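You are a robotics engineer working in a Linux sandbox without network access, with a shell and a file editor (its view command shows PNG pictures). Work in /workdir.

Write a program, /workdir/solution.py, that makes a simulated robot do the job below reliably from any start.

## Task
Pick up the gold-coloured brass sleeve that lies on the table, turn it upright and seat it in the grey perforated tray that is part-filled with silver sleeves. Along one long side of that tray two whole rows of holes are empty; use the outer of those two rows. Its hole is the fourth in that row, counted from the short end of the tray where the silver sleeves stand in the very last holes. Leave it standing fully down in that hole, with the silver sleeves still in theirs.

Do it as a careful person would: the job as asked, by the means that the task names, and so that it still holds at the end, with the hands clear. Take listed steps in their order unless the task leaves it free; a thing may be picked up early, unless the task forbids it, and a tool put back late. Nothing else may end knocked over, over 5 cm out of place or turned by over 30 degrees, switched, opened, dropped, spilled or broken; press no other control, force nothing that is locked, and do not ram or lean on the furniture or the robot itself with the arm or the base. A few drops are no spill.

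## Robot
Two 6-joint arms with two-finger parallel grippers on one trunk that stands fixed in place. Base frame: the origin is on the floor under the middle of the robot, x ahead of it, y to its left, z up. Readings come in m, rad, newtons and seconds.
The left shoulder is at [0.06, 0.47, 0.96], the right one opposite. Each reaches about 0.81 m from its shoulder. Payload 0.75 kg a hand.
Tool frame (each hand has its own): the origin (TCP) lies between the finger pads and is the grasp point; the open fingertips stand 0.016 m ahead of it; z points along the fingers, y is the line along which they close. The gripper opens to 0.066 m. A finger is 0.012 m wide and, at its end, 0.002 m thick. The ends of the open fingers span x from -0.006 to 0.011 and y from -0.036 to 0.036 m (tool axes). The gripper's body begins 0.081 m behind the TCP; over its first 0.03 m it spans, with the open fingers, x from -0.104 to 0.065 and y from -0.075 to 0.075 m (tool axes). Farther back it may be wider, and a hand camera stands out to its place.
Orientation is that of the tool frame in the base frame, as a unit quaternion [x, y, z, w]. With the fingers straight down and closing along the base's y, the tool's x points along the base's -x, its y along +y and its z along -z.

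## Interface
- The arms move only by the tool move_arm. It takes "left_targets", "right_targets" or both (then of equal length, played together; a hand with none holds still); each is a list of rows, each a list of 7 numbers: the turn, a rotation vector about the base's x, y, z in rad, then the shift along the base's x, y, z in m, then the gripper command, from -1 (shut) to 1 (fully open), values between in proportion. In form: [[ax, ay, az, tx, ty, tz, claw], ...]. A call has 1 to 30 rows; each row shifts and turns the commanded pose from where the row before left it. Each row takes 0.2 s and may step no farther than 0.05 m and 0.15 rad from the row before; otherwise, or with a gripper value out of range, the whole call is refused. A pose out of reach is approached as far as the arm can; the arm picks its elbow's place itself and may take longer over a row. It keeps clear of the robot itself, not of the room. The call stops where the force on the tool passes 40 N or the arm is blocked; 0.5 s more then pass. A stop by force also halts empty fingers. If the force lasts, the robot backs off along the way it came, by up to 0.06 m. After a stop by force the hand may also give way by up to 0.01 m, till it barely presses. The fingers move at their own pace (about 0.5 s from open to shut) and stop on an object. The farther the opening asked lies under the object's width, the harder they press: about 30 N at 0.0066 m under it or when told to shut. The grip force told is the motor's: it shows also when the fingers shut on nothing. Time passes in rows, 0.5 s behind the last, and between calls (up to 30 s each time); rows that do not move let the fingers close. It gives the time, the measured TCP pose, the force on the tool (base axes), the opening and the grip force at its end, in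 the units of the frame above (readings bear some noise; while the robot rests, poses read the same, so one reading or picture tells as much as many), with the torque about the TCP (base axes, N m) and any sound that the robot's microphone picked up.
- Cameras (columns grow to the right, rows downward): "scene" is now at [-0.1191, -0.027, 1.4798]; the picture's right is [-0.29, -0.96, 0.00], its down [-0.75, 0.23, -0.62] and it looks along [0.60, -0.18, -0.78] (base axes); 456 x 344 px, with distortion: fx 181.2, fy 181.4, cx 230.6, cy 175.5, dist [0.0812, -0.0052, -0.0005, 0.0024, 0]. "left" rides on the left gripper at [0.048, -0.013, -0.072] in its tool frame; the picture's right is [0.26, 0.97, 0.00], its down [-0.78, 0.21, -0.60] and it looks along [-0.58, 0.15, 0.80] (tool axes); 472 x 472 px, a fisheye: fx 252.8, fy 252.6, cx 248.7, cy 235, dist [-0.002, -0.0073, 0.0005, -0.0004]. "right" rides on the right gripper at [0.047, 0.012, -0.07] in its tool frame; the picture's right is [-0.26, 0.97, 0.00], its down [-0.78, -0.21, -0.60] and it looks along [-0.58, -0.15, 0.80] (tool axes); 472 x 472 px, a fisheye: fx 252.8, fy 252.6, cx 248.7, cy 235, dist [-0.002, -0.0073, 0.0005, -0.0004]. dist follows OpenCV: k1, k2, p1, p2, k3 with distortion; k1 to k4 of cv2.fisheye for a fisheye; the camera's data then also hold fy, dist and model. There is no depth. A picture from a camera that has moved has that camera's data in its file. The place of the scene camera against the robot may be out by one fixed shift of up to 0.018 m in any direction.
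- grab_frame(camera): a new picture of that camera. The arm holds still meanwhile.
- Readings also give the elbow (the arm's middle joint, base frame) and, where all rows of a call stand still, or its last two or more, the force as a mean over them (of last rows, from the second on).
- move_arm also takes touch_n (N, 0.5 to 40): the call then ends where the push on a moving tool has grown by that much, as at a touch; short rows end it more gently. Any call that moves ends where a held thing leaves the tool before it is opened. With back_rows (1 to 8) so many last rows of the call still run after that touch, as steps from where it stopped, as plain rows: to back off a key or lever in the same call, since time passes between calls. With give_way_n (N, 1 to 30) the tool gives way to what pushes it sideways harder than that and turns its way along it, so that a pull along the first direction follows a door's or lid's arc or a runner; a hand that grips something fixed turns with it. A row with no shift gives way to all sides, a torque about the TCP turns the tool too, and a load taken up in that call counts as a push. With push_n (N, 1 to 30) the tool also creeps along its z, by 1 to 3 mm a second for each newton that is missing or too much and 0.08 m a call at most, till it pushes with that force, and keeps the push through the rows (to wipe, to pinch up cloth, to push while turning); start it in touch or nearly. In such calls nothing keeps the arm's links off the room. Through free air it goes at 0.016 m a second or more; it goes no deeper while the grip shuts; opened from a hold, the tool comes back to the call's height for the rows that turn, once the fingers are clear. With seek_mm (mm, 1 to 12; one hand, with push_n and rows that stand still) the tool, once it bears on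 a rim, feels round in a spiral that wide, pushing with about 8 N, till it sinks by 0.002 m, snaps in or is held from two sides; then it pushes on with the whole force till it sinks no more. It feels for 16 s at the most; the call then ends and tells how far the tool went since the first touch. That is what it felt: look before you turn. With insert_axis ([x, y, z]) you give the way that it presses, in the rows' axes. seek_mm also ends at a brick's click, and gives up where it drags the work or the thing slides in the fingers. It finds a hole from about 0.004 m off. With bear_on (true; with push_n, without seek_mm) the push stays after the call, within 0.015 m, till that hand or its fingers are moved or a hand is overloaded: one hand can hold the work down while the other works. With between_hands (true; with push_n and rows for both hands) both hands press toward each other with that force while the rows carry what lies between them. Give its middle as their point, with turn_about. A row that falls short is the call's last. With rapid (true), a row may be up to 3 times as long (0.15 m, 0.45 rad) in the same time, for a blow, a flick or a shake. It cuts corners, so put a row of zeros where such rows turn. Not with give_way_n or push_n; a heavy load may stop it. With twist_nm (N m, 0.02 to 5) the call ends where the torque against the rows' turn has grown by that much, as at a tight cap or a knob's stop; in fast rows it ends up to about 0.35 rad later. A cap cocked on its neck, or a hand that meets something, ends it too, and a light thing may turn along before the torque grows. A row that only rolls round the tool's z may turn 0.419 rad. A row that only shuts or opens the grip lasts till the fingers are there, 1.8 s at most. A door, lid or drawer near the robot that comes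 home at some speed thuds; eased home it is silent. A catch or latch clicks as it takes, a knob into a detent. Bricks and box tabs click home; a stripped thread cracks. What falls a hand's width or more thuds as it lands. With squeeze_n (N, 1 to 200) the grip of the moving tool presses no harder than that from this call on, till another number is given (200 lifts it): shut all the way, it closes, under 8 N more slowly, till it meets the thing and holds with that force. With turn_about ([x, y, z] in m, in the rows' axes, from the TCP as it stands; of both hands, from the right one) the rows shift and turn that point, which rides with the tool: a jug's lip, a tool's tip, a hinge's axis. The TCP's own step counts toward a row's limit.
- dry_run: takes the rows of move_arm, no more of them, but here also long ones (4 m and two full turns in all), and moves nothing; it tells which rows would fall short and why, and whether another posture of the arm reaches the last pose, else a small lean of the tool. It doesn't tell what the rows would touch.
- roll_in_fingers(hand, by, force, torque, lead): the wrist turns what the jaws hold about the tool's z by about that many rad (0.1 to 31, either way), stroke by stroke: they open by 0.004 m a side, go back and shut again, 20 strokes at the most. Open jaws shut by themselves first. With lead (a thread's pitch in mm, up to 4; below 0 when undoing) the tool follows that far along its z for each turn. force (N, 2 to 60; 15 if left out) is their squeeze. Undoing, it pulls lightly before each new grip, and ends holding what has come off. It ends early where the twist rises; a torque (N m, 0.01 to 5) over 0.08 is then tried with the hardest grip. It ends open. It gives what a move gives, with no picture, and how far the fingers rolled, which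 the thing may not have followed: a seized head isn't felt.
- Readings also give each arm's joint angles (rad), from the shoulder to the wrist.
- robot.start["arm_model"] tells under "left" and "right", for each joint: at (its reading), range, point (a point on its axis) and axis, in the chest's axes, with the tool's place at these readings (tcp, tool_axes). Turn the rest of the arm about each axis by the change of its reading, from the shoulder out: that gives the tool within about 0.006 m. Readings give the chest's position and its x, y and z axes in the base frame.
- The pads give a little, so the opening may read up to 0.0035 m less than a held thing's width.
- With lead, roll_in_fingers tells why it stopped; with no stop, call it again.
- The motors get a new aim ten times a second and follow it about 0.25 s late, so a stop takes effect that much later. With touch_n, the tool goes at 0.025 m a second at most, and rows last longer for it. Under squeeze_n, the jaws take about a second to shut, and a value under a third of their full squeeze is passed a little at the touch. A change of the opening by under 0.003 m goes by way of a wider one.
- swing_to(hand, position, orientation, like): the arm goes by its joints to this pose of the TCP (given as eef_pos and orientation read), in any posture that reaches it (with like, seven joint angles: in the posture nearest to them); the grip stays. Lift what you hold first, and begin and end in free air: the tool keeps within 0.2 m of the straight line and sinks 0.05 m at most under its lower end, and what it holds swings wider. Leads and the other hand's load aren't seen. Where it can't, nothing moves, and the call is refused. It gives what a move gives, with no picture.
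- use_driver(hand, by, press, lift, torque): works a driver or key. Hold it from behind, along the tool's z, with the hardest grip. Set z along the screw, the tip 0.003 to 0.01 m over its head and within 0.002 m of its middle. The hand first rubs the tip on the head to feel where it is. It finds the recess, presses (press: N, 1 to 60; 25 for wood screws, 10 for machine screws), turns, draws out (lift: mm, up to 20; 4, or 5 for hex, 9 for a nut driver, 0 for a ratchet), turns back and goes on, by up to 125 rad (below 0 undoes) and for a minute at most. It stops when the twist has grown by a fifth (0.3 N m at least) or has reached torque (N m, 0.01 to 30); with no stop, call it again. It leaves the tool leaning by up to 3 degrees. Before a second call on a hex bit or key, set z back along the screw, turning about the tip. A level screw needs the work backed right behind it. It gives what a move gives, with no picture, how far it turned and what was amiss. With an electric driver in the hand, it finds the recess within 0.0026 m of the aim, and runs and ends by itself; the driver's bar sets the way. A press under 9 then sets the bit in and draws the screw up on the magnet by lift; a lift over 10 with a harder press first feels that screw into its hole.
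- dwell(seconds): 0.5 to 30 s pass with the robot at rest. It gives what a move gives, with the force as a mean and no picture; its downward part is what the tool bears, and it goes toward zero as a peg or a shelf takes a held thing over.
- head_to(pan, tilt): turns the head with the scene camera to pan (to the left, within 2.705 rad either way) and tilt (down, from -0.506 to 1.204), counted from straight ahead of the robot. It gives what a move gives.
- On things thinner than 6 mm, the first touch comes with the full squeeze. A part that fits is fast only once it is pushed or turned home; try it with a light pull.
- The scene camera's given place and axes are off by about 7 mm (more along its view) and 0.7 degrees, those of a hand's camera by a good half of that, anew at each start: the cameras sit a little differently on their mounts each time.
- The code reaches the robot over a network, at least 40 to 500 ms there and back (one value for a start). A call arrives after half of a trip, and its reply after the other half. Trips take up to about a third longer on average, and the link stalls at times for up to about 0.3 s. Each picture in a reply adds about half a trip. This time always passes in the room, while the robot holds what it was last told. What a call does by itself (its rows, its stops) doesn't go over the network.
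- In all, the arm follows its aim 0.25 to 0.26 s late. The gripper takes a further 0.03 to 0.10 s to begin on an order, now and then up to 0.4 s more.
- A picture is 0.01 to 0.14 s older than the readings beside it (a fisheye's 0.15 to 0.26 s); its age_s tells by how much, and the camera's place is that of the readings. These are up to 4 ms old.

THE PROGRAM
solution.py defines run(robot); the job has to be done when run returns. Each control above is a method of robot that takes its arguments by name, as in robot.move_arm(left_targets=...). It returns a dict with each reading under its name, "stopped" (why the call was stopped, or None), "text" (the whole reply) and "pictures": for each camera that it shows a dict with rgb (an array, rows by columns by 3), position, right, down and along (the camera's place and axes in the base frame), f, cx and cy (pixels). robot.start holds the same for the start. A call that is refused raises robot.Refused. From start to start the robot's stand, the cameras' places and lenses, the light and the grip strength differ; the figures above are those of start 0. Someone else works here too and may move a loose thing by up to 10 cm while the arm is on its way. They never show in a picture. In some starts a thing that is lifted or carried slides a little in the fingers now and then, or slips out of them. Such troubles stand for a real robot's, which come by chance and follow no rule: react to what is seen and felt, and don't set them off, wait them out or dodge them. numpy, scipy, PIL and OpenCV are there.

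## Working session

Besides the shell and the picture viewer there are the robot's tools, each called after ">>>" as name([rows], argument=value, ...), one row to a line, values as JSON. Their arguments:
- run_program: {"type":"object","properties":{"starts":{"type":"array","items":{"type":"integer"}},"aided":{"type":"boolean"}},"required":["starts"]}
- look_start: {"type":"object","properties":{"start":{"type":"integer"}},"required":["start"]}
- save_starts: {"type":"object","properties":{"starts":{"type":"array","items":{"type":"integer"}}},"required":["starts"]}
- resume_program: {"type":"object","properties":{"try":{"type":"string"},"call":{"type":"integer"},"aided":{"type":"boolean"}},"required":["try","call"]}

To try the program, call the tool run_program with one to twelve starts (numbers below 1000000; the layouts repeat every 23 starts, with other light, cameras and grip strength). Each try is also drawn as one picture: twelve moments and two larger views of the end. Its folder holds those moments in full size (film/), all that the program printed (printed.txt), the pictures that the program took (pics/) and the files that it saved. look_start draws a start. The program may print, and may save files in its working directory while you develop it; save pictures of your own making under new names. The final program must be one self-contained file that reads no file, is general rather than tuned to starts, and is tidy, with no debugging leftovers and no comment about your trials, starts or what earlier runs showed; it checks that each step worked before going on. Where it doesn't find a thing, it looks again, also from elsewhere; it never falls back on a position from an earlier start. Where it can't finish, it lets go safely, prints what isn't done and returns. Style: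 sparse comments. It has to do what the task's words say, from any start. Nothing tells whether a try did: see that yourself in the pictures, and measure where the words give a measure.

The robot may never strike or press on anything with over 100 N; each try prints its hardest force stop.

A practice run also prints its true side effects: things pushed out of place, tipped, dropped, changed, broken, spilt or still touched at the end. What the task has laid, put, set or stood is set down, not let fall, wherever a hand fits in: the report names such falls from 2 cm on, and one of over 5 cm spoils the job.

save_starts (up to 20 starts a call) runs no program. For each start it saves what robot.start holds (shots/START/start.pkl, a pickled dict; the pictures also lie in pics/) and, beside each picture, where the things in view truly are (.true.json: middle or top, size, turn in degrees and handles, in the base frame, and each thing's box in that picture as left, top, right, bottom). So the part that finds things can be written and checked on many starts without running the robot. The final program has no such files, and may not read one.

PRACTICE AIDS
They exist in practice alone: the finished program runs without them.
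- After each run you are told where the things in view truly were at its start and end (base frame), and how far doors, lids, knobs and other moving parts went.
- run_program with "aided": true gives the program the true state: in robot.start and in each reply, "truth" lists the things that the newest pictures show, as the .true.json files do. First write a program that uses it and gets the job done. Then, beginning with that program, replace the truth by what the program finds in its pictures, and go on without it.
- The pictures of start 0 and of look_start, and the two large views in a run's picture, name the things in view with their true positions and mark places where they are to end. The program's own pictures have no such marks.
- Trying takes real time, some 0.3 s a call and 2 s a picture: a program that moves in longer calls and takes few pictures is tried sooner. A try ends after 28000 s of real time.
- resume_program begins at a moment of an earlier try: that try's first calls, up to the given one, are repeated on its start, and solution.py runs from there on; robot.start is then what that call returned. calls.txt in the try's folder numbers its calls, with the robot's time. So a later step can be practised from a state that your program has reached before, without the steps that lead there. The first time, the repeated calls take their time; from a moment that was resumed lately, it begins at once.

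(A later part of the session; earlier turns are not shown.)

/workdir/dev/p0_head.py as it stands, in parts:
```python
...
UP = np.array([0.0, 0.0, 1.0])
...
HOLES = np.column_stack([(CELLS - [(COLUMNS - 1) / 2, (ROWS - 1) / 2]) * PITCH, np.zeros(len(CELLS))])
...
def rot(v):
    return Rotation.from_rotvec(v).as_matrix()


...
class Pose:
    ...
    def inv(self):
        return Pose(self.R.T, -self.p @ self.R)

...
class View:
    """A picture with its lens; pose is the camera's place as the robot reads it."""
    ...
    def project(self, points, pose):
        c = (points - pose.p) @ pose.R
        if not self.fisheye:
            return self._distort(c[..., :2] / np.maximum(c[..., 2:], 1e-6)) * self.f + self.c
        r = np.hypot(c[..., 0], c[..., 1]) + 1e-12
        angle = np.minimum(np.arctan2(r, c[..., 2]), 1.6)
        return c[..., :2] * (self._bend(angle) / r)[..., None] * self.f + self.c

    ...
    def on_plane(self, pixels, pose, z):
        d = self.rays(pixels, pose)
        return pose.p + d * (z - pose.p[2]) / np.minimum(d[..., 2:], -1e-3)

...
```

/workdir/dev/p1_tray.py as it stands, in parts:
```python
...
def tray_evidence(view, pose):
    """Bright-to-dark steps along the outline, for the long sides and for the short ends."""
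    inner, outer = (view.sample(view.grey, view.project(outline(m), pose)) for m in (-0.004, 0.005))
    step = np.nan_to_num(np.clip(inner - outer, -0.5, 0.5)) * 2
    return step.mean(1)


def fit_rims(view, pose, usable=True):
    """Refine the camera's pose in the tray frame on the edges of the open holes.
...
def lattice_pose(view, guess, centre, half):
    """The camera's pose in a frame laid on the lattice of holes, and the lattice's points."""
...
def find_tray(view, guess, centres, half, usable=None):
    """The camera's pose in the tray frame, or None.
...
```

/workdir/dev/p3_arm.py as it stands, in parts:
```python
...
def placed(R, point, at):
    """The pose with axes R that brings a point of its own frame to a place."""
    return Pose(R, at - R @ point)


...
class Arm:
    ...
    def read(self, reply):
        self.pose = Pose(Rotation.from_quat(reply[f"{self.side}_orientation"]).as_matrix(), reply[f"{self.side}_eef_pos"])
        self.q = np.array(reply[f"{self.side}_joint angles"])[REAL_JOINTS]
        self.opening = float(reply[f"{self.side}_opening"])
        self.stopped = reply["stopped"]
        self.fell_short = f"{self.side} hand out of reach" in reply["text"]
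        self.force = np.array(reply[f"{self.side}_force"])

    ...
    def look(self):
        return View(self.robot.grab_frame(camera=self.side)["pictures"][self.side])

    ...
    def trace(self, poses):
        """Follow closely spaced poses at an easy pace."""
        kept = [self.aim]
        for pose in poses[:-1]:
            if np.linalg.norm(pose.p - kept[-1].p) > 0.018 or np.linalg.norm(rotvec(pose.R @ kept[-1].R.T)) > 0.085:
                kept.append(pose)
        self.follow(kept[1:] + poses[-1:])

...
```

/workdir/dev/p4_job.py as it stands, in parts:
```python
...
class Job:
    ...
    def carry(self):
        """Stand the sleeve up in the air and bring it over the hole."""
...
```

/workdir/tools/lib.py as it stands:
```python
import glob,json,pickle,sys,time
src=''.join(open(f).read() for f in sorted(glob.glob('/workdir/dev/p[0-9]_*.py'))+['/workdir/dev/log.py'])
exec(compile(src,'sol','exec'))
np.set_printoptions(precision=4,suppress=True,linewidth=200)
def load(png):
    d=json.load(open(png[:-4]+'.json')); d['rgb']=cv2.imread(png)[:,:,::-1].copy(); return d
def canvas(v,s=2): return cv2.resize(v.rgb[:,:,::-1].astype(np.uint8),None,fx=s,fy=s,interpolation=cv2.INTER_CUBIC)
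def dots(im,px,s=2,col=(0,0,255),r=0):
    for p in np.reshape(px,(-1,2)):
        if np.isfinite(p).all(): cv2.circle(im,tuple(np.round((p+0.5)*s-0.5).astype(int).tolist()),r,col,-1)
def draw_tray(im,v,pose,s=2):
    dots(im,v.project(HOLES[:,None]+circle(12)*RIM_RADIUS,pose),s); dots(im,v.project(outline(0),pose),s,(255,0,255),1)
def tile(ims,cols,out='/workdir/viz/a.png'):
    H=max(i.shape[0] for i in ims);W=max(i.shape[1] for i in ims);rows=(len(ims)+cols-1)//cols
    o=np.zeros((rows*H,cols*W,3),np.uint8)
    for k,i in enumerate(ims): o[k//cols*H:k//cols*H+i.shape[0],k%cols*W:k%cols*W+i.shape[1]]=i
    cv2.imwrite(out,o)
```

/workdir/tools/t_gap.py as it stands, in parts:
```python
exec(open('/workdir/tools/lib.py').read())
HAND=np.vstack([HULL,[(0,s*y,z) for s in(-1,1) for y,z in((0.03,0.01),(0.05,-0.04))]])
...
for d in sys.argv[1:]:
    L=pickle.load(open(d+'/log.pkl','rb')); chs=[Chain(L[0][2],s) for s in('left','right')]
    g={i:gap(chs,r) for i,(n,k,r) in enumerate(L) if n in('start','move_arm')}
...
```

View /workdir/runs/017_start6/film.png

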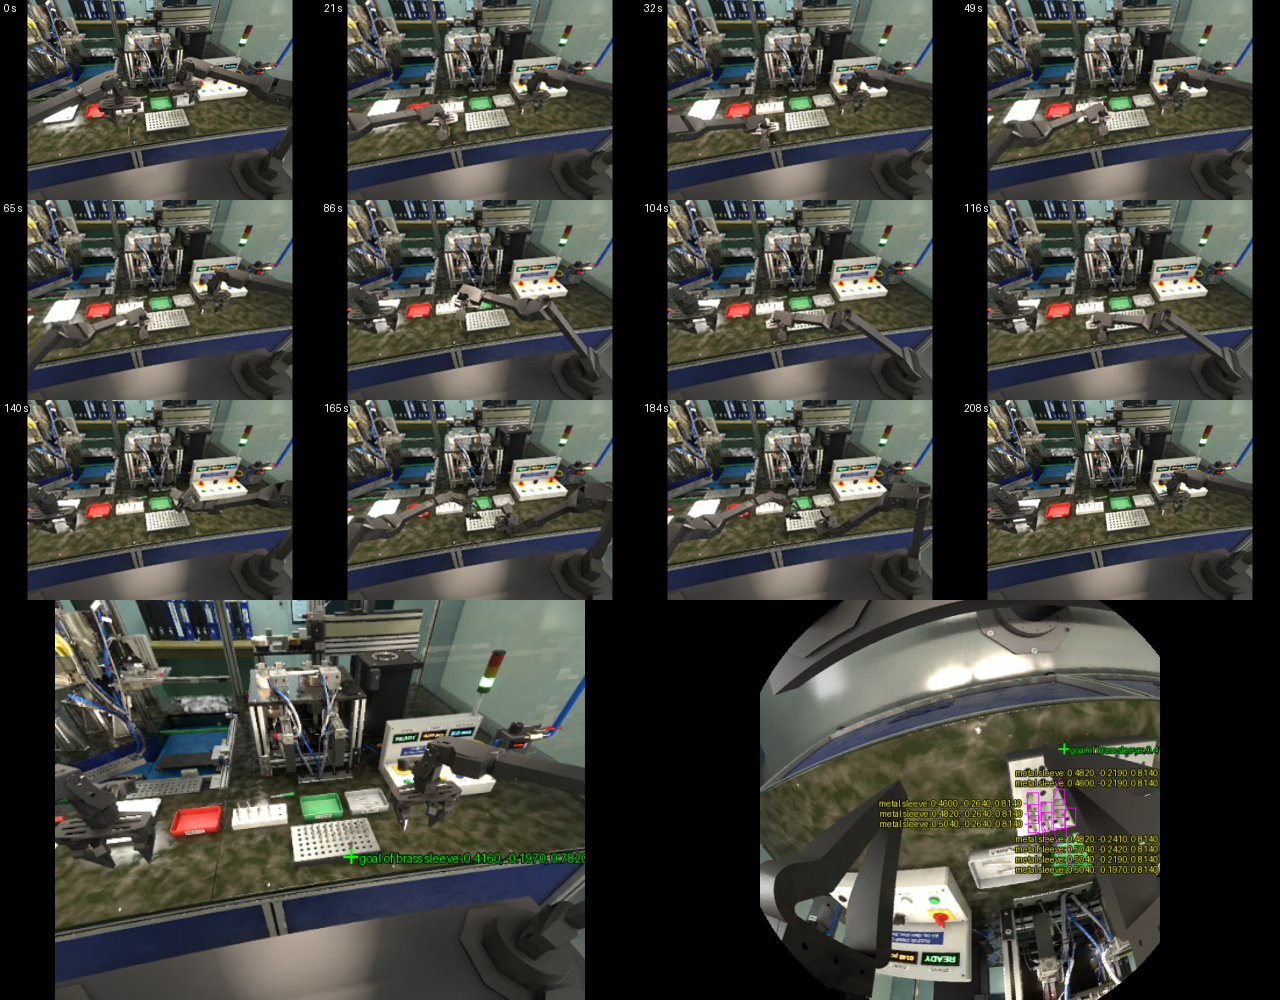

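```bash
cd /workdir && grep -E " (tray|rest|grasp|touch|heading|held) " runs/017_start6/notes.txt | cut -c1-150; echo; awk '$1>=140 && $1<=164' runs/017_start6/notes.txt | grep -v " sight \| tray " | cut -c1-200
```

```text
3 tray r cam[-5.5 100.0 240.4] d[-2.6 -2.4 -0.3] r[-0.5 0.9 -0.1] rim[49. 0.49 0.29] opt[3.77 1. 1.64 0.38 1.44 0.43]
4 tray l None rim[] opt[]
6 grasp left 1 22.0 0.0 True [-242.2 -81.8 -29.0 -246.9 -17.0 -29.0]
9 tray l cam[-252.9 -44.1 185.1] d[1.9 11.4 1.6] r[-0.3 0.5 -3.3] rim[23. 0.05 0.11] opt[1.96 0.66 1.28 0.25 0.95 0.]
27 touch l p[414.7 102.6 795.9] q[0.92 0.64 1.58 -0.46 0.75 -1.9] lead[-2 12 19 -32 -61 29] sl[-0. 1. 1. -1. -1. 1.] F[-6.5 7. 11.2] op0.0324
31 held [-13.8 0.0 6.5 46.4 0.0 30.9] [-10.7 -4.3 -0.1 49.8 -3.0 23.7]
33 TROUBLE INJECT tray [54.5 -73.9 0.0] [0.0 0.0 4.4]
38 rest [-250.1 -65.9 -29.0 -250.1 -0.9 -29.0]
63 grasp right 1 29.999999999999996 0.0 True [-250.1 -65.9 -29.0 -250.1 -0.9 -29.0]
66 tray r cam[-163.0 -2.3 176.2] d[72.8 48.0 1.2] r[-0.2 -1.4 4.2] rim[10. 0.53 0.35] opt[1.81 0.67 0.83 0.15 0.8 0.01]
103 touch r p[447.7 27.0 798.3] q[1.04 1.06 0.78 -0.49 1.1 -1.98] lead[0 3 43 -13 -45 18] sl[1. 1. -1. -0.5 1. 0.5] F[5.5 8.3 9.6] op0.0335
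107 held [-12.9 -0.0 4.5 43.4 -0.0 37.0] [-10.5 0.8 1.3 47.0 0.2 31.7]
111 heading 23.520922721245256
114 tray r cam[160.2 -181.2 112.5] d[-5.1 -1.0 -5.5] r[1.4 0.6 -1.1] rim[28. 0.2 0.17] opt[2.79 0.63 1.47 0. 1.43 0.29]
119 tray r cam[73.7 -144.0 83.4] d[0.9 0.3 1.1] r[0. -0.2 -0.1] rim[29. 0.32 0.28] opt[1.69 0.34 1.31 0.21 1.03 0.34]
121 tray l cam[-134.6 -47.6 123.2] d[5.2 1.4 5.1] r[1.2 -0.6 -2.3] rim[18. 0.02 0.15] opt[1.82 0.42 1.55 0.05 1.53 0.09]
123 tray l cam[-134.2 -47.4 123.8] d[0.2 0.2 0.6] r[-0.1 0.1 0.] rim[18. 0.02 0.17] opt[1.86 0.46 1.51 0.03 1.49 0.07]
123 tray r cam[72.2 -143.1 84.0] d[-0.5 0.1 0.1] r[-0.1 -0.1 -0.] rim[28. 0.51 0.26] opt[1.67 0.32 1.32 0.19 1.03 0.29]
129 tray l cam[-133.6 -47.5 123.3] d[-0.1 -0.2 -0.7] r[0.1 -0.1 -0.] rim[16. 0.07 0.19] opt[1.78 0.38 1.49 0.08 1.49 0.03]
129 tray r cam[70.9 -146.9 65.6] d[0.1 -0.4 0.1] r[-0. 0. 0.1] rim[29. 0.51 0.3] opt[2.03 0.59 1.32 0.19 1.08 0.23]
135 tray l cam[-133.2 -47.6 122.8] d[0.1 -0.1 -0.1] r[0. -0. 0.] rim[15. 0.03 0.16] opt[0.81 0.35 0.59 0.11 0.55 0.05]
135 tray r cam[66.2 -147.2 59.9] d[-0.1 -0.3 0.1] r[0.1 -0.1 -0.2] rim[29. 0.58 0.32] opt[1.85 0.59 1.15 0.09 0.81 0.15]
138 tray l cam[-133.0 -47.7 122.9] d[-0.0 -0.0 0.2] r[0. 0.1 0.] rim[15. 0.04 0.16] opt[0.85 0.36 0.63 0.1 0.5 0.01]
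138 tray r cam[67.6 -147.5 56.4] d[0.2 0.5 -0.0] r[-0.1 0. 0.1] rim[29. 0.49 0.31] opt[1.85 0.57 1.19 0.16 0.99 0.2]
148 tray l cam[-132.9 -47.6 121.8] d[-0.2 0.1 -0.0] r[-0.1 -0.1 -0.1] rim[15. 0.06 0.17] opt[0.78 0.36 0.59 0.14 0.57 0.06]
148 tray r cam[67.9 -147.1 42.4] d[-1.0 -0.9 0.1] r[-0. -0. -0.2] rim[21. 0.77 0.3] opt[1.68 0.45 1.16 0.19 1.08 0.17]
152 tray l cam[-132.9 -47.8 121.5] d[0.0 -0.3 -0.0] r[0. -0. 0.1] rim[15. 0.05 0.2] opt[0.72 0.36 0.49 0.18 0.42 0.03]
152 tray r cam[68.7 -146.6 36.6] d[-0.5 0.2 0.5] r[-0.1 0.1 0.] rim[16. 0.88 0.46] opt[1.62 0.36 0.96 0.09 0.89 0.14]
165 tray l cam[-132.6 -48.0 120.4] d[0.1 0.1 0.3] r[-0. 0.1 0.] rim[15. 0.06 0.19] opt[0.86 0.39 0.66 0.11 0.52 0.02]
166 tray r cam[93.5 -182.4 78.8] d[0.2 0.5 -1.6] r[0.4 0.2 0.2] rim[29. 0.62 0.22] opt[2.6 0.92 1.81 0.2 1.45 0.31]

140 move r p[397.3 -196.7 875.5] q[0.87 0.25 2.41 -2.41 0.66 2.83] lead[7 23 -12 16 18 -10] sl[1. 0.9 -1. -1. 1. -1.] F[0.3 -0.5 6.1] op0.0058
141 move r p[397.8 -197.4 875.3] q[0.87 0.25 2.41 -2.41 0.68 2.82] lead[5 20 -12 12 10 -4] sl[-0. 0.8 -1. 1. 1. -1.] F[-1.1 -1.7 6.9] op0.0058
142 move r p[397.8 -197.1 875.5] q[0.87 0.25 2.41 -2.41 0.68 2.84] lead[5 20 -12 16 10 -1] sl[-0. 0.8 -1. -1. 1. 1.] F[0. -2.7 5.1] op0.0058
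143 move r p[398.3 -197.0 871.9] q[0.87 0.26 2.41 -2.43 0.68 2.85] lead[6 22 -12 22 8 -5] sl[-1. 1. -1. -1. 0.5 1.] F[-1.8 0.4 5.6] op0.0058
144 move r p[398.3 -196.8 869.8] q[0.87 0.27 2.41 -2.45 0.68 2.87] lead[4 24 -12 23 6 -8] sl[-1. 1. -1. -1. -0. 1.] F[-1.2 0.2 5.5] op0.0058
145 move r p[398.1 -197.2 866.9] q[0.86 0.28 2.41 -2.45 0.68 2.87] lead[3 24 -12 15 8 -7] sl[-1. 1. -1. -1. 0.5 1.] F[-1.3 0.2 5.5] op0.0058
146 move r p[398.2 -197.3 863.6] q[0.86 0.28 2.41 -2.47 0.68 2.88] lead[3 23 -12 14 8 -2] sl[-1. 1. -1. -1. 0.5 1.] F[-1.4 -0.7 6.1] op0.0058
148 align [-0.2 -0.4 55.1 0.3 -0.5 -9.9] off 0.55 lean 0.5 cams 2 held[-8.1 1.5 3.2 49.0 0.2 34.3]
149 move r p[399.3 -197.3 861.3] q[0.85 0.29 2.41 -2.5 0.68 2.9] lead[4 25 -12 17 6 -1] sl[-1. 1. -1. -1. -0. 1.] F[-2.6 0. 4.7] op0.0058
150 move r p[398.3 -197.0 856.6] q[0.85 0.3 2.41 -2.52 0.68 2.92] lead[3 20 -12 19 6 -7] sl[-1. 1. -1. -1. -0. 1.] F[-0.7 -0.4 6.4] op0.0058
150 lower False [16.9]
153 move r p[399.1 -197.5 853.6] q[0.84 0.31 2.41 -2.55 0.68 2.93] lead[0 19 -13 10 3 -3] sl[-1. 1. -1. -1. -0.8 1.] F[-3.1 -0.8 5.] op0.0058
154 move r p[400.4 -196.8 851.2] q[0.83 0.32 2.41 -2.6 0.69 2.96] lead[4 18 -13 23 -1 -11] sl[-1. 1. -1. -1. -1. 1.] F[0.7 2. 6.5] op0.0058
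155 move r p[400.4 -198.6 849.1] q[0.83 0.33 2.41 -2.59 0.69 2.96] lead[4 21 -13 15 -1 -3] sl[-1. 1. -1. 1. -1. 1.] F[-1.2 -3.3 3.9] op0.0058
156 move r p[399.8 -196.5 845.9] q[0.82 0.34 2.41 -2.64 0.68 2.98] lead[8 23 -13 22 8 -6] sl[-1. 1. -1. -1. -1. 1.] F[-1.4 0.4 6.6] op0.0058
157 move r p[400.4 -196.4 843.6] q[0.81 0.34 2.41 -2.67 0.68 3.] lead[8 25 -13 21 6 -7] sl[-1. 1. -1. -1. -1. 1.] F[-3.3 -1.1 5.4] op0.0058
158 move r p[400.0 -196.4 841.7] q[0.8 0.35 2.41 -2.68 0.68 3.] lead[4 28 -13 11 8 1] sl[-1. 1. -1. -1. -0.5 1.] F[-5.6 -3.7 5.9] op0.0058
159 move r p[402.3 -196.1 841.5] q[0.8 0.36 2.41 -2.71 0.7 3.03] lead[10 31 -13 32 8 -11] sl[-1. 1. -1. -1. 1. 1.] F[-4.6 -2.8 12.3] op0.0058
159 lower True [32.1]
160 move r p[402.4 -196.4 841.5] q[0.8 0.36 2.41 -2.7 0.7 3.02] lead[10 12 -11 39 -7 -20] sl[-1. 0.1 -0.8 0.8 -1. -1.] F[-3. -1.6 -1.1] op0.0058
161 move r p[402.2 -198.0 840.5] q[0.8 0.36 2.41 -2.69 0.7 3.02] lead[10 12 -11 24 -1 -18] sl[-1. 0.1 -0.8 1. -1. -0.5] F[0. -3. 0.8] op0.024
162 move r p[399.3 -196.1 871.3] q[0.8 0.23 2.41 -2.61 0.57 2.92] lead[4 -8 -11 18 3 -5] sl[1. -1. -0.8 1. -1. -1.] F[2.3 1.7 -11.4] op0.024
163 move r p[377.1 -210.4 885.4] q[0.83 0.13 2.5 -2.55 0.56 2.88] lead[8 -6 0 17 7 -10] sl[1. -1. 1. 1. -1. -1.] F[8.3 7.6 -9.8] op0.024
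164 move r p[361.3 -216.8 898.1] q[0.86 0.04 2.55 -2.48 0.54 2.82] lead[12 2 2 17 17 -2] sl[1. -1. 1. 1. -1. -1.] F[7.8 9.3 -9.2] op0.024
```

```bash
cd /workdir && awk '$1>=39 && $1<=110' runs/017_start6/notes.txt | grep -v " sight \| tray " | cut -c1-190 | sed 's/sl\[[^]]*\]//'
```

```text
39 move l p[447.4 25.5 874.0] q[0.96 0.85 0.89 -0.35 1.28 -1.98] lead[2 -20 45 -6 -69 20]  F[-13.9 19.6 -0.8] op0.0057
39 travel l p[447.4 25.5 874.0] q[0.96 0.85 0.89 -0.35 1.28 -1.98] lead[2 -20 45 -6 -69 20]  F[-13.9 19.6 -0.8] op0.0057
40 move l p[447.6 21.8 844.1] q[0.96 0.91 0.89 -0.34 1.24 -1.97] lead[0 -21 46 -8 -78 21]  F[-15.6 22.6 1.7] op0.0057
41 move l p[450.9 17.5 829.3] q[0.96 0.93 0.89 -0.34 1.2 -1.96] lead[-4 -12 46 -8 -68 22]  F[3. -4.1 5.] op0.0057
42 move l p[450.1 20.0 822.9] q[0.96 0.94 0.89 -0.35 1.2 -1.94] lead[-5 -13 45 -5 -57 11]  F[-0.7 1.6 2.8] op0.0057
43 move l p[448.0 22.7 817.9] q[0.96 0.94 0.9 -0.35 1.2 -1.96] lead[-5 -10 31 -6 -53 7]  F[1.3 -4.1 4.] op0.0057
44 move l p[448.9 21.9 814.0] q[0.96 0.95 0.9 -0.34 1.19 -1.96] lead[-3 -12 32 -12 -66 23]  F[-13.6 18.9 2.7] op0.0057
45 move l p[451.3 19.6 813.0] q[0.96 0.95 0.9 -0.34 1.17 -1.94] lead[-4 -8 32 -12 -62 16]  F[-4.2 4.7 3.8] op0.0057
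46 move l p[451.2 20.6 810.2] q[0.96 0.96 0.9 -0.34 1.17 -1.95] lead[-4 -11 37 -10 -62 9]  F[-3.8 4.8 3.8] op0.0057
47 move l p[451.1 20.3 808.7] q[0.96 0.96 0.9 -0.34 1.17 -1.95] lead[1 -8 37 -10 -60 21]  F[3.6 -5.4 5.8] op0.0057
48 move l p[450.4 20.7 806.6] q[0.96 0.96 0.9 -0.34 1.17 -1.94] lead[0 -6 36 -10 -59 14]  F[2.2 -3.7 4.7] op0.0057
49 move l p[449.6 21.0 801.7] q[0.96 0.97 0.9 -0.34 1.16 -1.95] lead[0 -10 36 -8 -64 6]  F[-3.7 6. 3.4] op0.0057
50 move l p[449.9 19.3 799.4] q[0.96 0.97 0.91 -0.34 1.15 -1.94] lead[-2 -7 32 -8 -59 11]  F[5.6 -6.7 5.2] op0.0057
51 move l p[450.0 19.9 797.5] q[0.96 0.98 0.91 -0.35 1.15 -1.94] lead[-2 -5 32 -19 -59 16]  F[-4.2 5.1 3.8] op0.0057
52 move l p[450.9 20.6 796.0] q[0.96 0.98 0.9 -0.36 1.15 -1.93] lead[-3 -6 36 -10 -62 23]  F[-15.7 22.1 6.] op0.0056
53 move l p[451.4 20.0 795.9] q[0.96 0.99 0.9 -0.36 1.15 -1.93] lead[2 -3 39 -5 -68 22]  F[-14.6 22.5 8.6] op0.0056
54 move l p[451.6 19.6 795.9] q[0.96 0.99 0.9 -0.36 1.15 -1.92] lead[4 2 39 -5 -66 18]  F[-2. 3.7 10.] op0.0056
55 move l p[451.6 19.6 795.9] q[0.96 0.99 0.9 -0.36 1.15 -1.92] lead[4 -6 38 -3 -57 14]  F[1. 0.8 6.6] op0.0056
56 move l p[452.4 21.8 796.8] q[0.96 0.99 0.9 -0.37 1.16 -1.93] lead[4 -6 40 2 -66 18]  F[-3. 6.4 1.6] op0.0299
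57 move l p[448.9 19.2 819.2] q[0.97 1. 0.79 -0.36 1.29 -1.96] lead[2 -18 36 -10 -56 15]  F[-15.8 25.3 0.6] op0.0301
58 move l p[450.5 19.7 846.5] q[0.97 1.01 0.69 -0.36 1.41 -1.99] lead[2 -27 44 -8 -57 10]  F[-17.6 26. -1.8] op0.0301
59 move l p[452.6 19.3 878.2] q[0.97 1.02 0.56 -0.36 1.52 -2.03] lead[-3 -36 68 -5 -67 12]  F[-21. 30.1 -1.9] op0.0301
60 move l p[454.3 20.8 883.4] q[0.96 1.03 0.52 -0.34 1.56 -2.06] lead[-3 -46 73 0 -73 12]  F[-16.9 25.1 -4.2] op0.0301
62 move l p[310.1 319.2 1023.5] q[0.53 -0.21 1.92 0.01 1.43 0.52] lead[6 -4 15 -10 -16 14]  F[12.2 -7.3 5.5] op0.0658
62 travel l p[310.1 319.2 1023.5] q[0.53 -0.21 1.92 0.01 1.43 0.52] lead[6 -4 15 -10 -16 14]  F[12.2 -7.3 5.5] op0.0658
63 grasp right 1 29.999999999999996 0.0 True [-250.1 -65.9 -29.0 -250.1 -0.9 -29.0]
65 move r p[457.4 21.2 909.1] q[1.02 0.96 0.61 -0.43 1.34 -2.11] lead[5 -35 73 -22 -76 29]  F[-15.3 -26. -2.7] op0.066
65 travel r p[457.4 21.2 909.1] q[1.02 0.96 0.61 -0.43 1.34 -2.11] lead[5 -35 73 -22 -76 29]  F[-15.3 -26. -2.7] op0.066
66 track [440.3 27.4 792.4 505.2 32.0 792.4]
67 move r p[451.5 28.3 880.1] q[1.03 1.02 0.59 -0.44 1.33 -2.11] lead[2 -48 92 -17 -87 30]  F[-15.5 -27.3 -0.7] op0.033
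68 move r p[451.1 30.7 873.2] q[1.04 1.02 0.61 -0.44 1.3 -2.1] lead[2 -39 73 -17 -66 25]  F[-3.1 -7.4 1.1] op0.033
69 move r p[450.1 30.5 872.5] q[1.04 1.02 0.61 -0.44 1.3 -2.1] lead[3 -39 73 -17 -57 25]  F[4.7 8.1 2.7] op0.033
70 move r p[450.0 28.2 874.0] q[1.04 1.02 0.6 -0.44 1.32 -2.1] lead[3 -40 78 -15 -71 25]  F[-15.7 -28.4 0.1] op0.033
71 move r p[450.8 31.2 873.4] q[1.04 1.02 0.6 -0.44 1.3 -2.1] lead[4 -39 80 -17 -72 32]  F[5.8 10.7 5.2] op0.033
72 move r p[449.0 30.0 870.8] q[1.04 1.02 0.61 -0.44 1.31 -2.09] lead[2 -41 73 -15 -61 26]  F[4.7 6.8 1.8] op0.033
73 track [438.8 26.0 792.6 503.7 30.7 792.6]
74 move r p[446.0 26.8 836.4] q[1.04 1.02 0.72 -0.45 1.21 -2.05] lead[2 -41 65 -23 -66 30]  F[9.2 16.6 2.4] op0.033
75 move r p[448.9 27.6 836.8] q[1.04 1.02 0.72 -0.47 1.2 -2.04] lead[2 -41 61 -21 -67 29]  F[8.7 16.7 1.2] op0.033
76 move r p[446.9 27.5 832.1] q[1.04 1.02 0.74 -0.48 1.18 -2.02] lead[3 -41 42 -18 -53 19]  F[5.5 7.1 -0.9] op0.033
77 move r p[448.0 28.9 840.1] q[1.05 1.02 0.72 -0.48 1.2 -2.04] lead[1 -41 34 -17 -51 19]  F[-7.5 -15.1 -4.1] op0.033
78 move r p[447.8 29.2 839.8] q[1.04 1.02 0.71 -0.46 1.2 -2.05] lead[-2 -41 37 -11 -51 21]  F[1.6 4.2 -2.4] op0.033
79 move r p[448.5 27.7 839.2] q[1.03 1.02 0.71 -0.44 1.2 -2.05] lead[0 -41 39 -18 -54 22]  F[-3.3 -5.6 -3.5] op0.033
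80 track [438.4 25.0 791.6 503.2 29.7 791.6]
81 move r p[447.4 25.0 816.2] q[1.03 1.02 0.79 -0.47 1.12 -2.02] lead[0 -41 37 -21 -53 22]  F[12.9 22. -1.7] op0.033
82 move r p[446.0 28.7 819.1] q[1.05 1.02 0.79 -0.5 1.12 -2.] lead[0 -41 37 -27 -54 27]  F[7.5 12.4 -1.6] op0.033
83 move r p[448.2 27.7 820.0] q[1.05 1.02 0.79 -0.5 1.12 -1.99] lead[-5 -41 36 -19 -52 23]  F[-3.1 -5.2 -3.1] op0.033
84 move r p[449.2 25.1 821.6] q[1.04 1.02 0.78 -0.5 1.13 -2.] lead[0 -39 44 -24 -58 29]  F[4.4 9. -1.5] op0.033
85 move r p[448.8 28.0 820.0] q[1.04 1.02 0.79 -0.49 1.12 -2.] lead[-3 -39 39 -12 -56 20]  F[9.3 16.8 -1.2] op0.033
86 track [437.8 24.6 791.4 502.6 29.6 791.4]
87 move r p[447.6 27.3 818.7] q[1.04 1.02 0.79 -0.48 1.12 -2.01] lead[-1 -36 39 -20 -46 25]  F[6.2 11.2 -2.6] op0.033
88 move r p[446.3 25.5 814.6] q[1.04 1.02 0.8 -0.48 1.11 -2.] lead[-1 -31 25 -20 -39 21]  F[11.4 19.8 -0.9] op0.033
89 move r p[447.6 24.8 814.5] q[1.04 1.02 0.8 -0.48 1.11 -2.] lead[-2 -26 25 -20 -52 21]  F[-2.2 0.3 0.4] op0.033
90 move r p[449.1 28.4 817.0] q[1.04 1.02 0.8 -0.47 1.1 -2.01] lead[-2 -21 30 -20 -50 23]  F[6.8 14. 1.5] op0.033
91 move r p[447.2 25.0 814.4] q[1.04 1.02 0.8 -0.47 1.11 -2.] lead[2 -17 25 -20 -46 20]  F[-11.3 -20.9 1.4] op0.033
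92 move r p[447.8 26.8 813.8] q[1.04 1.02 0.8 -0.48 1.1 -2.01] lead[2 -13 27 -18 -55 14]  F[-13.3 -23.1 4.6] op0.033
93 move r p[447.4 27.2 812.2] q[1.04 1.03 0.8 -0.48 1.1 -2.02] lead[1 -11 27 -18 -54 23]  F[-10.8 -16.6 4.6] op0.033
94 move r p[447.5 27.5 810.1] q[1.04 1.03 0.8 -0.48 1.1 -2.] lead[1 -11 27 -18 -52 28]  F[-8.2 -14.8 3.] op0.033
95 move r p[447.2 27.1 807.6] q[1.04 1.03 0.8 -0.48 1.1 -2.] lead[1 -11 29 -18 -52 26]  F[-5.8 -9.8 4.5] op0.033
96 move r p[446.9 26.9 805.3] q[1.04 1.04 0.8 -0.48 1.09 -2.] lead[1 -10 29 -18 -50 23]  F[-4.3 -7.1 4.1] op0.033
97 move r p[447.7 26.0 801.0] q[1.04 1.05 0.8 -0.48 1.09 -2.] lead[1 -13 30 -25 -59 23]  F[-14.7 -25. 3.] op0.033
98 move r p[449.1 28.9 798.4] q[1.04 1.06 0.79 -0.48 1.08 -2.] lead[1 -19 39 -24 -53 24]  F[5.6 11.4 3.2] op0.033
99 move r p[448.1 28.0 798.2] q[1.04 1.06 0.79 -0.49 1.09 -1.99] lead[0 -15 37 -15 -41 20]  F[9.6 15.3 3.6] op0.0331
100 move r p[448.1 28.0 798.2] q[1.04 1.06 0.79 -0.49 1.09 -1.98] lead[0 -10 37 -13 -38 18]  F[11.6 19.6 6.5] op0.0332
101 move r p[448.1 28.0 798.2] q[1.04 1.06 0.79 -0.49 1.09 -1.98] lead[0 -5 36 -13 -36 18]  F[-2.5 -5.3 6.3] op0.0332
102 move r p[448.1 27.9 798.2] q[1.04 1.06 0.79 -0.49 1.09 -1.98] lead[0 -1 36 -13 -33 18]  F[2.4 3.8 6.] op0.0333
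103 move r p[447.7 27.0 798.3] q[1.04 1.06 0.78 -0.49 1.1 -1.98] lead[0 3 43 -13 -45 18]  F[5.5 8.3 9.6] op0.0335
103 touch r p[447.7 27.0 798.3] q[1.04 1.06 0.78 -0.49 1.1 -1.98] lead[0 3 43 -13 -45 18]  F[5.5 8.3 9.6] op0.0335
104 track [437.1 24.3 790.8 502.0 29.2 790.8]
105 move r p[447.7 26.9 798.3] q[1.04 1.06 0.78 -0.5 1.1 -1.98] lead[0 -6 43 -9 -37 14]  F[-0.7 -2. 5.7] op0.0336
106 move r p[445.2 25.7 797.0] q[1.04 1.06 0.78 -0.49 1.11 -2.] lead[-3 -8 44 -15 -49 25]  F[-7.3 -11.8 5.3] op0.0058
107 held [-12.9 -0.0 4.5 43.4 -0.0 37.0] [-10.5 0.8 1.3 47.0 0.2 31.7]
108 move r p[443.1 20.7 816.0] q[1.05 1.07 0.71 -0.49 1.23 -2.03] lead[3 -13 18 -18 -40 19]  F[-10.9 -20.8 0.6] op0.0058
109 move r p[444.0 26.9 847.4] q[1.05 1.08 0.58 -0.47 1.34 -2.09] lead[2 -22 44 -14 -52 18]  F[-16.5 -29.9 -0.6] op0.0058
110 move r p[447.2 27.5 856.4] q[1.05 1.1 0.51 -0.47 1.39 -2.12] lead[-2 -45 88 -14 -77 29]  F[-4.6 -7.4 1.2] op0.0058
```

```bash
cd /workdir && cat > /tmp/t3.py <<'E'
import glob,re,numpy as np
np.set_printoptions(precision=1,suppress=True,linewidth=200)
for d in sorted(glob.glob('runs/01[2-7]_*')):
    H=[]
    for l in open(d+'/notes.txt'):
        w=l.split()
        if len(w)>1 and w[1]=='held':
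            m=re.findall(r'\[(.*?)\]',l); H=[np.array(m[-1].split(),float)]
        if len(w)>1 and w[1]=='align': H.append(np.array(re.search(r'held\[(.*?)\]',l)[1].split(),float))
    if len(H)<2: continue
    H=np.array(H); ax=H[:,3:]-H[:,:3]; ax/=np.linalg.norm(ax,axis=1,keepdims=True)
    along=(np.diff(H[:,3:],axis=0)*ax[1:]).sum(1); ang=np.diff(np.degrees(np.arctan2(ax[:,2],ax[:,0])))
    print(d[5:],'along',along,'turn',ang)
E
python3 /tmp/t3.py; awk '$1>=44 && $1<=56' runs/017_start0/notes.txt | grep -v " sight " | cut -c1-190
```

```text
012_start10 along [ 1.1  0.2 -0.1  0.8] turn [-1.9 -0.1  0.4 -1. ]
012_start11 along [0.8 0.4 0.1 0.3] turn [-0.2  0.  -0.1  0.2]
012_start12 along [-1.1  0.4  0.   0.6] turn [-3.6  1.  -1.1 -0.6]
012_start13 along [ 2.3 -0.6 -0.7  0.7] turn [ 2.  -1.   0.  -0.7]
012_start14 along [-1.  -0.   0.1  0.7] turn [-3.4 -0.2 -1.  -0.3]
012_start4 along [-0.4  0.3 -0.1 -0.2  0.4] turn [-2.9  1.9 -0.  -0.5 -0.7]
012_start8 along [-0.3  0.1 -0.5  0.8] turn [-0.8  0.7 -0.5 -0.9]
012_start9 along [-0.5 -0.9  0.9  0.5] turn [-1.2  1.3 -0.4  0.6]
013_start15 along [ 0.2 -0.3  0.3  1.1] turn [ 0.8  0.3  0.6 -0.8]
013_start16 along [-0.6 -0.3  0.1 -0.1] turn [-0.2 -0.2 -0.3  0.2]
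013_start17 along [-5.5  0.5  0.3 -0.1  0.9] turn [-2.2  2.  -0.6 -0.3  1.4]
013_start18 along [-1.2  1.  -0.4  1.1] turn [ 4.1 -0.2  0.2  0.1]
014_start15 along [ 0.   0.1 -0.4  0.3  0.3  1.3] turn [ 2.9 -2.6 -0.1  1.   0.  -0.6]
014_start20 along [-0.8  0.4  0.5 -1.   0.7 -0.7 -0.   0.1  0.4] turn [-1.6  0.7  0.4 -0.6  3.1 -0.  -0.2  0.1  0.3]
014_start21 along [-1.2  0.5  0.2 -0.4] turn [-2.9  0.4 -0.8  0.3]
015_start1022 along [ 0.2 -0.1 -1.   1.2] turn [-2.5  0.7 -0.9 -0.7]
015_start2047 along [ 0.3  0.6 -0.5  1. ] turn [ 2.1  0.1 -0.6 -0.8]
015_start3101 along [-0.2  1.1  0.2  0.9] turn [ 1.8 -0.8 -0.5 -0.4]
015_start4444 along [ 0.1 -0.1 -0.4  1. ] turn [ 1.  -0.1 -0.   1.1]
015_start5210 along [ 2.6 -0.1 -0.   0.3] turn [-3.   0.2 -0.6 -0.1]
015_start6006 along [ 2.7 -0.5  0.   0.5] turn [-1.8 -0.1 -0.2 -0.3]
015_start7389 along [-0.7  0.7  0.   0.2] turn [-0.8  0.1 -0.2  0.2]
015_start8123 along [1.  0.1 0.  0.7] turn [-0.4 -0.5 -0.2 -0.4]
016_start15 along [-0.   0.2  0.4  0.4  0.5 -0.2 -0.1  1.3] turn [ 1.1  3.  -0.4 11.5  0.7 -0.   0.1 -0.7]
016_start16 along [-1.4  0.3  0.4 -0.1  0.8] turn [-0.5 -0.7  0.3 -0.1 -0.2]
016_start17 along [0.6 0.3 0.1 0.3] turn [-1.  -0.3 -0.7 -0.4]
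016_start18 along [0.8 0.1 0.3 0.1] turn [ 1.5 -1.9 -0.3  0.6]
016_start20 along [-1.4  3.1  1.7 -0.5] turn [-7.4  3.  -0.4 -2.6]
016_start21 along [ 4.3 -1.8 -0.7 -2.2  0.7  0.1 -0.1] turn [-3.9 -0.2  0.1  2.3 -0.6  0.3 -1.5]
017_start0 along [-1.   3.  -0.3 -0.2  0.3] turn [ 3.6 -2.1  0.3 -0.3 -0.3]
017_start1 along [-1.1  0.7  0.1  1. ] turn [-0.6  0.2  0.2  0.3]
017_start2 along [-1.3  1.1 -0.  -0.   0. ] turn [-0.6 -1.5 -0.1  0.1  0.1]
017_start3 along [ 0.3  0.7 -0.5  0.8] turn [-1.7  0.5 -0.2 -1.2]
017_start4 along [-0.6  0.7 -0.3  0.9] turn [-0.4 -0.5 -0.2  0.2]
017_start5 along [-0.4  0.6 -0.3  1. ] turn [-0.1  0.   0.   0. ]
017_start6 along [ 1.7  1.  -0.1 -0.2  0.6] turn [ 0.9 -1.   0.1  0.5  0.2]
017_start7 along [-1.2  1.1 -0.3 -0.1] turn [-4.2  0.3  0.8 -2. ]
44 tray r cam[230.4 -77.3 122.6] d[0.0 -0.2 0.3] r[0. -0. -0.] rim[19. -0.05 0.16] opt[3.33 0.94 1.44 0. 1.43 -0.05]
44 tray l None rim[] opt[0.91 0.2 0.84 0.32 0.65 0.]
44 align [3.1 4.1 96.2 3.3 8.1 31.4] off 8.77 lean 3.5 cams 2 held[-20.2 -1.2 20.8 38.5 -0.6 48.7]
45 move l p[427.4 -165.4 895.6] q[1.15 0.98 0.92 -1.21 0.41 1.44] lead[4 13 -29 29 20 -22] sl[-1. 1. -1. 1. -0.3 -1.] F[-3.5 9.5 5.4] op0.006
46 move l p[426.5 -165.9 892.8] q[1.15 0.98 0.92 -1.19 0.4 1.42] lead[4 14 -29 37 24 -36] sl[-1. 1. -1. 1. 0.7 -1.] F[-2.9 3.1 4.2] op0.006
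47 move l p[425.6 -165.3 890.6] q[1.15 0.98 0.92 -1.17 0.4 1.4] lead[5 14 -29 21 31 -22] sl[-0.5 1. -1. 1. 1. -1.] F[-4.9 9.3 4.2] op0.006
48 move l p[427.8 -164.9 893.4] q[1.15 0.98 0.92 -1.21 0.41 1.44] lead[5 14 -29 41 31 -39] sl[-0.5 1. -1. -1. 1. 1.] F[3. -4.8 3.7] op0.006
50 tray r cam[230.7 -78.1 121.4] d[-0.1 -0.3 -0.4] r[-0. 0. -0.] rim[18. -0.05 0.16] opt[3.21 0.96 1.56 -0.01 1.54 0.]
50 tray l cam[-26.7 -135.7 67.1] d[0.0 8.0 5.9] r[1.4 -1.2 0.5] rim[14. -0.1 0.25] opt[1.1 0.4 0.73 0.22 0.67 -0.02]
50 align [-6.6 2.3 89.7 -7.4 1.8 24.7] off 7.66 lean 0.9 cams 2 held[-13.5 -2.4 12.8 46.2 -1.9 38.5]
51 move l p[425.1 -168.3 877.4] q[1.15 1.01 0.92 -1.26 0.38 1.48] lead[5 20 -49 42 21 -38] sl[-0.5 1. -1. -1. -1. 1.] F[-8.3 18.4 9.2] op0.006
52 move l p[425.7 -171.8 882.5] q[1.15 1.01 0.92 -1.31 0.37 1.52] lead[5 16 -40 24 21 -19] sl[-0.5 1. -1. -1. -1. 1.] F[-9.2 18.5 9.5] op0.006
53 move l p[426.0 -172.3 883.7] q[1.15 1.01 0.92 -1.33 0.36 1.54] lead[3 16 -39 60 24 -54] sl[-1. 1. -0.9 -1. -0.3 1.] F[-2.1 3.3 5.1] op0.006
54 move l p[425.9 -170.9 880.1] q[1.14 1.01 0.92 -1.27 0.36 1.49] lead[3 16 -39 45 24 -43] sl[-0.9 1. -0.9 1. -0.3 -1.] F[-8.7 18.8 7.5] op0.006
54 TROUBLE INJECT slide -10.2
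56 tray r cam[231.1 -78.4 120.9] d[0.1 -0.1 0.4] r[-0.1 -0. 0.] rim[16. -0.04 0.17] opt[3.09 0.99 1.62 0.04 1.41 0.]
56 tray l cam[-23.5 -135.7 52.5] d[-0.5 -0.3 -0.8] r[-0. -0.1 -0.3] rim[12. -0.03 0.28] opt[1.06 0.38 0.63 0.21 0.52 0.]
56 align [-1.1 -0.6 76.0 -0.9 -0.8 11.0] off 1.18 lean 0.2 cams 2 held[-13.7 -2.5 12.4 45.9 -1.7 38.4]
```

```bash
cd /workdir && cat > tools/t_hold.py <<'E'
# Replays the holding hand's tray sightings from the first one in carry() on.
exec(open('/workdir/tools/lib.py').read())
import re,os,warnings; warnings.simplefilter('ignore')
def cases(pats):
    for d in sorted(sum([glob.glob('/workdir/runs/'+a+'*') for a in pats],[])):
        N=[l.split() for l in open(d+'/notes.txt')]
        h=[w for w in N if len(w)>1 and w[1]=='hole'][0]
        empty=np.array([c=='.' for c in h[-1].replace('/','')]); hole=np.array(re.search(r'\[(.*)\]',' '.join(h))[1].split(),float)/1e3
        side=[w for w in N if len(w)>1 and w[1]=='grasp'][-1][2]
        hd=[int(w[0]) for w in N if len(w)>1 and w[1]=='heading']
        if not hd: continue
        C=pickle.load(open(d+'/log.pkl','rb'))
        idx=[i for i,(n,k,r) in enumerate(C) if n=='grab_frame' and k['camera']==side and i>hd[-1]]
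        yield d.split('/')[-1],empty,placed(rot(-UP*np.pi/2),HOLES[int(h[2])],hole),int(h[2]),[(i,C[i][2]['pictures'][side]) for i in idx]
if __name__=='__main__':
    pickle.dump([(a,b,(c.R,c.p),g,v) for a,b,c,g,v in cases(sys.argv[1:])],open('/tmp/hold.pkl','wb'))
E
python3 tools/t_hold.py 012 013 014 015 016 017; cat > /tmp/t4.py <<'E'
exec(open('/workdir/tools/lib.py').read())
import warnings; warnings.simplefilter('ignore')
def options(view,guess,usable,goal):
    pose,points=lattice_pose(view,guess,np.zeros(3),0.24)
    if pose is None: return []
    anchor = points[np.argmin(np.linalg.norm(points - np.median(points, axis=0), axis=1))]
    turn=max([rot(UP*np.pi/2*n) for n in range(4)],key=lambda t:np.trace(t@pose.R@guess.R.T))
    out=[]
    for hole in HOLES:
        frame=Pose(turn,hole-turn@anchor); P=frame(points)
        stray=(np.abs(P[:,:2])>HOLES.max(0)[:2]+0.001).any(1).sum()
        if stray<=0.25*len(points):
            s=tray_evidence(view,frame@pose); dist,n=cKDTree(HOLES).query(P)
            px=view.project(HOLES[goal],frame@pose)
            shift=view.on_plane(px,guess,0.0)-HOLES[goal]
            out.append((s.sum()-0.05*stray,min(s[:2].max(),s[2:].max()),np.linalg.norm(shift),(~usable[n]&(dist<.005)).sum(),len(points),np.linalg.norm(((guess@(frame@pose).inv())(HOLES[goal])-HOLES[goal])[:2])))
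    return sorted(out,key=lambda o:-o[0])
for name,empty,(R,p),goal,views in pickle.load(open('/tmp/hold.pkl','rb')):
    sighted=Pose(R,p); txt=[]
    for k,(i,pic) in enumerate(views[:6]):
        v=View(pic); guess=sighted.inv()@v.pose; tracking=k>1
        pose=find_tray(v,guess,np.outer([0] if tracking else [0,-.025,.025],UP),0.24,empty); how='E'
        if pose is None and tracking: pose=fit_rims(v,guess,empty); how='r'
        if k:
            if pose is None:
                o=options(v,guess,empty,goal); near=sorted(o,key=lambda o:o[2])[:1]
                f=lambda o:f'({o[0]:.2f},{o[1]:.2f},s{o[2]*1e3:.0f},{o[5]*1e3:.0f},x{o[3]}/{o[4]})'
                txt.append(f'\n     {i}:NONE best '+''.join(map(f,o[:3]))+' near '+''.join(map(f,near)))
            else: txt.append(f'{i}:{how}{np.linalg.norm(((guess@pose.inv())(HOLES[goal])-HOLES[goal])[:2])*1e3:.1f}')
        if pose is not None: sighted=v.pose@pose.inv()
    print(name,' '.join(txt))
E
python3 /tmp/t4.py
```

```text
012_start10 43:E4.2 45:E0.3 51:E0.6 55:r0.4 
     64:NONE best  near 
012_start11 40:E1.5 42:r0.1 46:E0.3 50:E0.3 57:E0.1
012_start12 50:E1.5 52:E0.2 56:E0.6 62:E2.1 74:r0.3
012_start13 43:E1.0 45:E2.3 51:E2.1 57:r0.6 
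     70:NONE best (0.65,0.00,s84,88,x5/13)(0.63,0.04,s18,22,x6/13)(0.55,0.00,s40,44,x6/13) near (0.50,0.12,s5,0,x7/13)
012_start14 42:E0.7 44:r0.3 50:E0.7 56:E0.4 67:r1.3
012_start4 43:E2.1 45:E0.1 50:r2.0 56:r0.2 
     59:NONE best (0.77,0.15,s18,22,x6/15)(0.68,0.16,s4,1,x7/15)(0.62,0.00,s79,88,x5/15) near (0.68,0.16,s4,1,x7/15)
012_start8 42:E6.1 44:E0.2 50:E1.7 55:E1.2 67:E1.3
012_start9 40:E0.9 42:E0.2 48:E0.3 54:E0.6 64:E0.8
013_start15 120:E4.7 122:E0.1 127:E0.6 130:E2.2 
     142:NONE best  near 
013_start16 79:E3.0 81:E0.2 87:E0.8 93:E0.4 105:E0.8
013_start17 91:E2.9 93:E0.1 97:E2.7 103:E0.7 107:E0.2
013_start18 189:E1.4 191:E1.3 195:E0.7 200:E0.5 209:E1.0
013_start19 40:E0.1 42:E0.1 46:E14.2 
     50:NONE best  near  54:E1.2
014_start15 40:E5.0 44:E0.4 49:E0.4 55:E1.8 61:r0.2
014_start18 37:E1.6 41:E0.2 43:E0.1 47:E54.4 
     51:NONE best  near 
014_start20 73:E8.4 77:E0.8 83:E2.2 89:E1.1 93:E2.0
014_start21 91:E7.3 95:E0.3 101:E1.2 105:E1.4 
     117:NONE best (0.96,0.33,s4,0,x9/19)(0.79,0.14,s85,89,x5/19)(0.70,0.00,s41,45,x7/19) near (0.96,0.33,s4,0,x9/19)
015_start1022 43:E4.6 47:E0.5 53:r1.2 57:r0.4 
     65:NONE best  near 
015_start2047 38:E9.2 42:E0.2 48:E1.4 54:E0.9 64:E1.1
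015_start3101 42:E2.9 46:E0.4 50:E0.4 53:E0.5 65:E0.3
015_start4444 40:E5.1 44:E0.1 48:E1.4 52:E0.8 59:E1.4
015_start5210 41:E8.3 45:E0.0 48:r0.6 
     54:NONE best (0.77,0.13,s82,89,x5/18)(0.77,0.24,s6,1,x8/18)(0.64,0.00,s40,45,x6/18) near (0.77,0.24,s6,1,x8/18) 
     66:NONE best  near 
015_start6006 41:E2.8 45:r0.1 51:E0.6 55:E0.3 61:r1.0
015_start7389 36:E0.6 40:r0.6 45:r0.5 49:r0.4 61:r0.5
015_start8123 41:E2.0 45:E0.2 51:r1.4 57:r0.9 
     65:NONE best  near 
016_start15 94:E6.4 98:E0.4 104:E0.8 110:E1.9 126:E1.0
016_start16 88:E2.1 92:E0.1 98:E1.0 104:E0.4 108:E0.2
016_start17 93:E4.6 97:E0.4 103:E0.9 109:E0.4 121:E0.5
016_start18 92:E4.5 96:r0.3 102:E1.0 108:E0.4 119:r0.6
016_start20 
     85:NONE best (0.94,0.30,s11,4,x11/24)(0.83,0.32,s40,41,x16/24)(0.60,0.03,s17,19,x16/24) near (0.94,0.30,s11,4,x11/24) 
     89:NONE best (0.88,0.30,s11,4,x11/24)(0.78,0.30,s39,41,x16/24)(0.63,0.06,s17,19,x16/24) near (0.88,0.30,s11,4,x11/24) 
     95:NONE best (0.75,0.25,s15,5,x8/22)(0.56,0.00,s84,69,x6/22)(0.54,0.02,s35,25,x8/22) near (0.75,0.25,s15,5,x8/22) 
     99:NONE best (0.74,0.02,s117,92,x5/17)(0.64,0.00,s90,70,x5/17)(0.63,0.03,s65,48,x4/17) near (0.15,0.02,s14,16,x8/17) 
     111:NONE best  near 
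016_start21 
     98:NONE best (0.88,0.23,s7,4,x8/20)(0.77,0.20,s39,40,x15/20)(0.63,0.07,s16,18,x13/20) near (0.88,0.23,s7,4,x8/20) 
     102:NONE best (0.88,0.23,s7,4,x9/21)(0.78,0.21,s39,40,x15/21)(0.59,0.05,s16,18,x14/21) near (0.88,0.23,s7,4,x9/21) 
     107:NONE best (0.80,0.30,s5,3,x8/20)(0.75,0.25,s41,41,x15/20)(0.54,0.03,s18,19,x13/20) near (0.80,0.30,s5,3,x8/20) 
     112:NONE best (0.73,0.23,s5,3,x9/20)(0.65,0.00,s24,23,x7/20)(0.60,0.00,s91,89,x7/20) near (0.73,0.23,s5,3,x9/20) 127:E5.1
017_start0 
     40:NONE best (1.00,0.23,s21,11,x9/20)(0.85,0.31,s59,56,x14/20)(0.65,-0.02,s40,34,x14/20) near (0.60,0.16,s8,11,x4/20) 
     44:NONE best (0.95,0.20,s20,11,x9/20)(0.79,0.27,s58,55,x14/20)(0.63,0.00,s39,33,x15/20) near (0.60,0.15,s8,11,x5/20) 50:E10.3 56:E0.8 60:E0.6
017_start1 43:E2.2 47:E0.1 53:E1.1 59:r0.4 
     67:NONE best  near 
017_start2 38:E5.7 42:E0.0 48:E0.3 54:E1.1 57:E0.2
017_start3 42:E2.2 46:r0.2 52:E0.5 56:r0.8 
     62:NONE best (0.77,0.23,s1,1,x9/15)(0.58,0.00,s68,66,x7/15)(0.56,0.02,s92,88,x7/15) near (0.77,0.23,s1,1,x9/15)
017_start4 40:E2.1 44:E0.2 50:E0.8 53:E0.3 
     60:NONE best (0.73,0.06,s20,24,x6/12)(0.71,0.20,s2,3,x7/12)(0.69,0.00,s43,46,x6/12) near (0.71,0.20,s2,3,x7/12)
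017_start5 36:E12.3 40:E0.2 47:E2.7 50:E1.5 60:E2.5
017_start6 119:E1.5 123:E0.4 129:E0.5 135:E0.4 138:E0.3
017_start7 43:E3.5 47:E0.4 52:E2.2 58:E0.7 
     70:NONE best  near 
```

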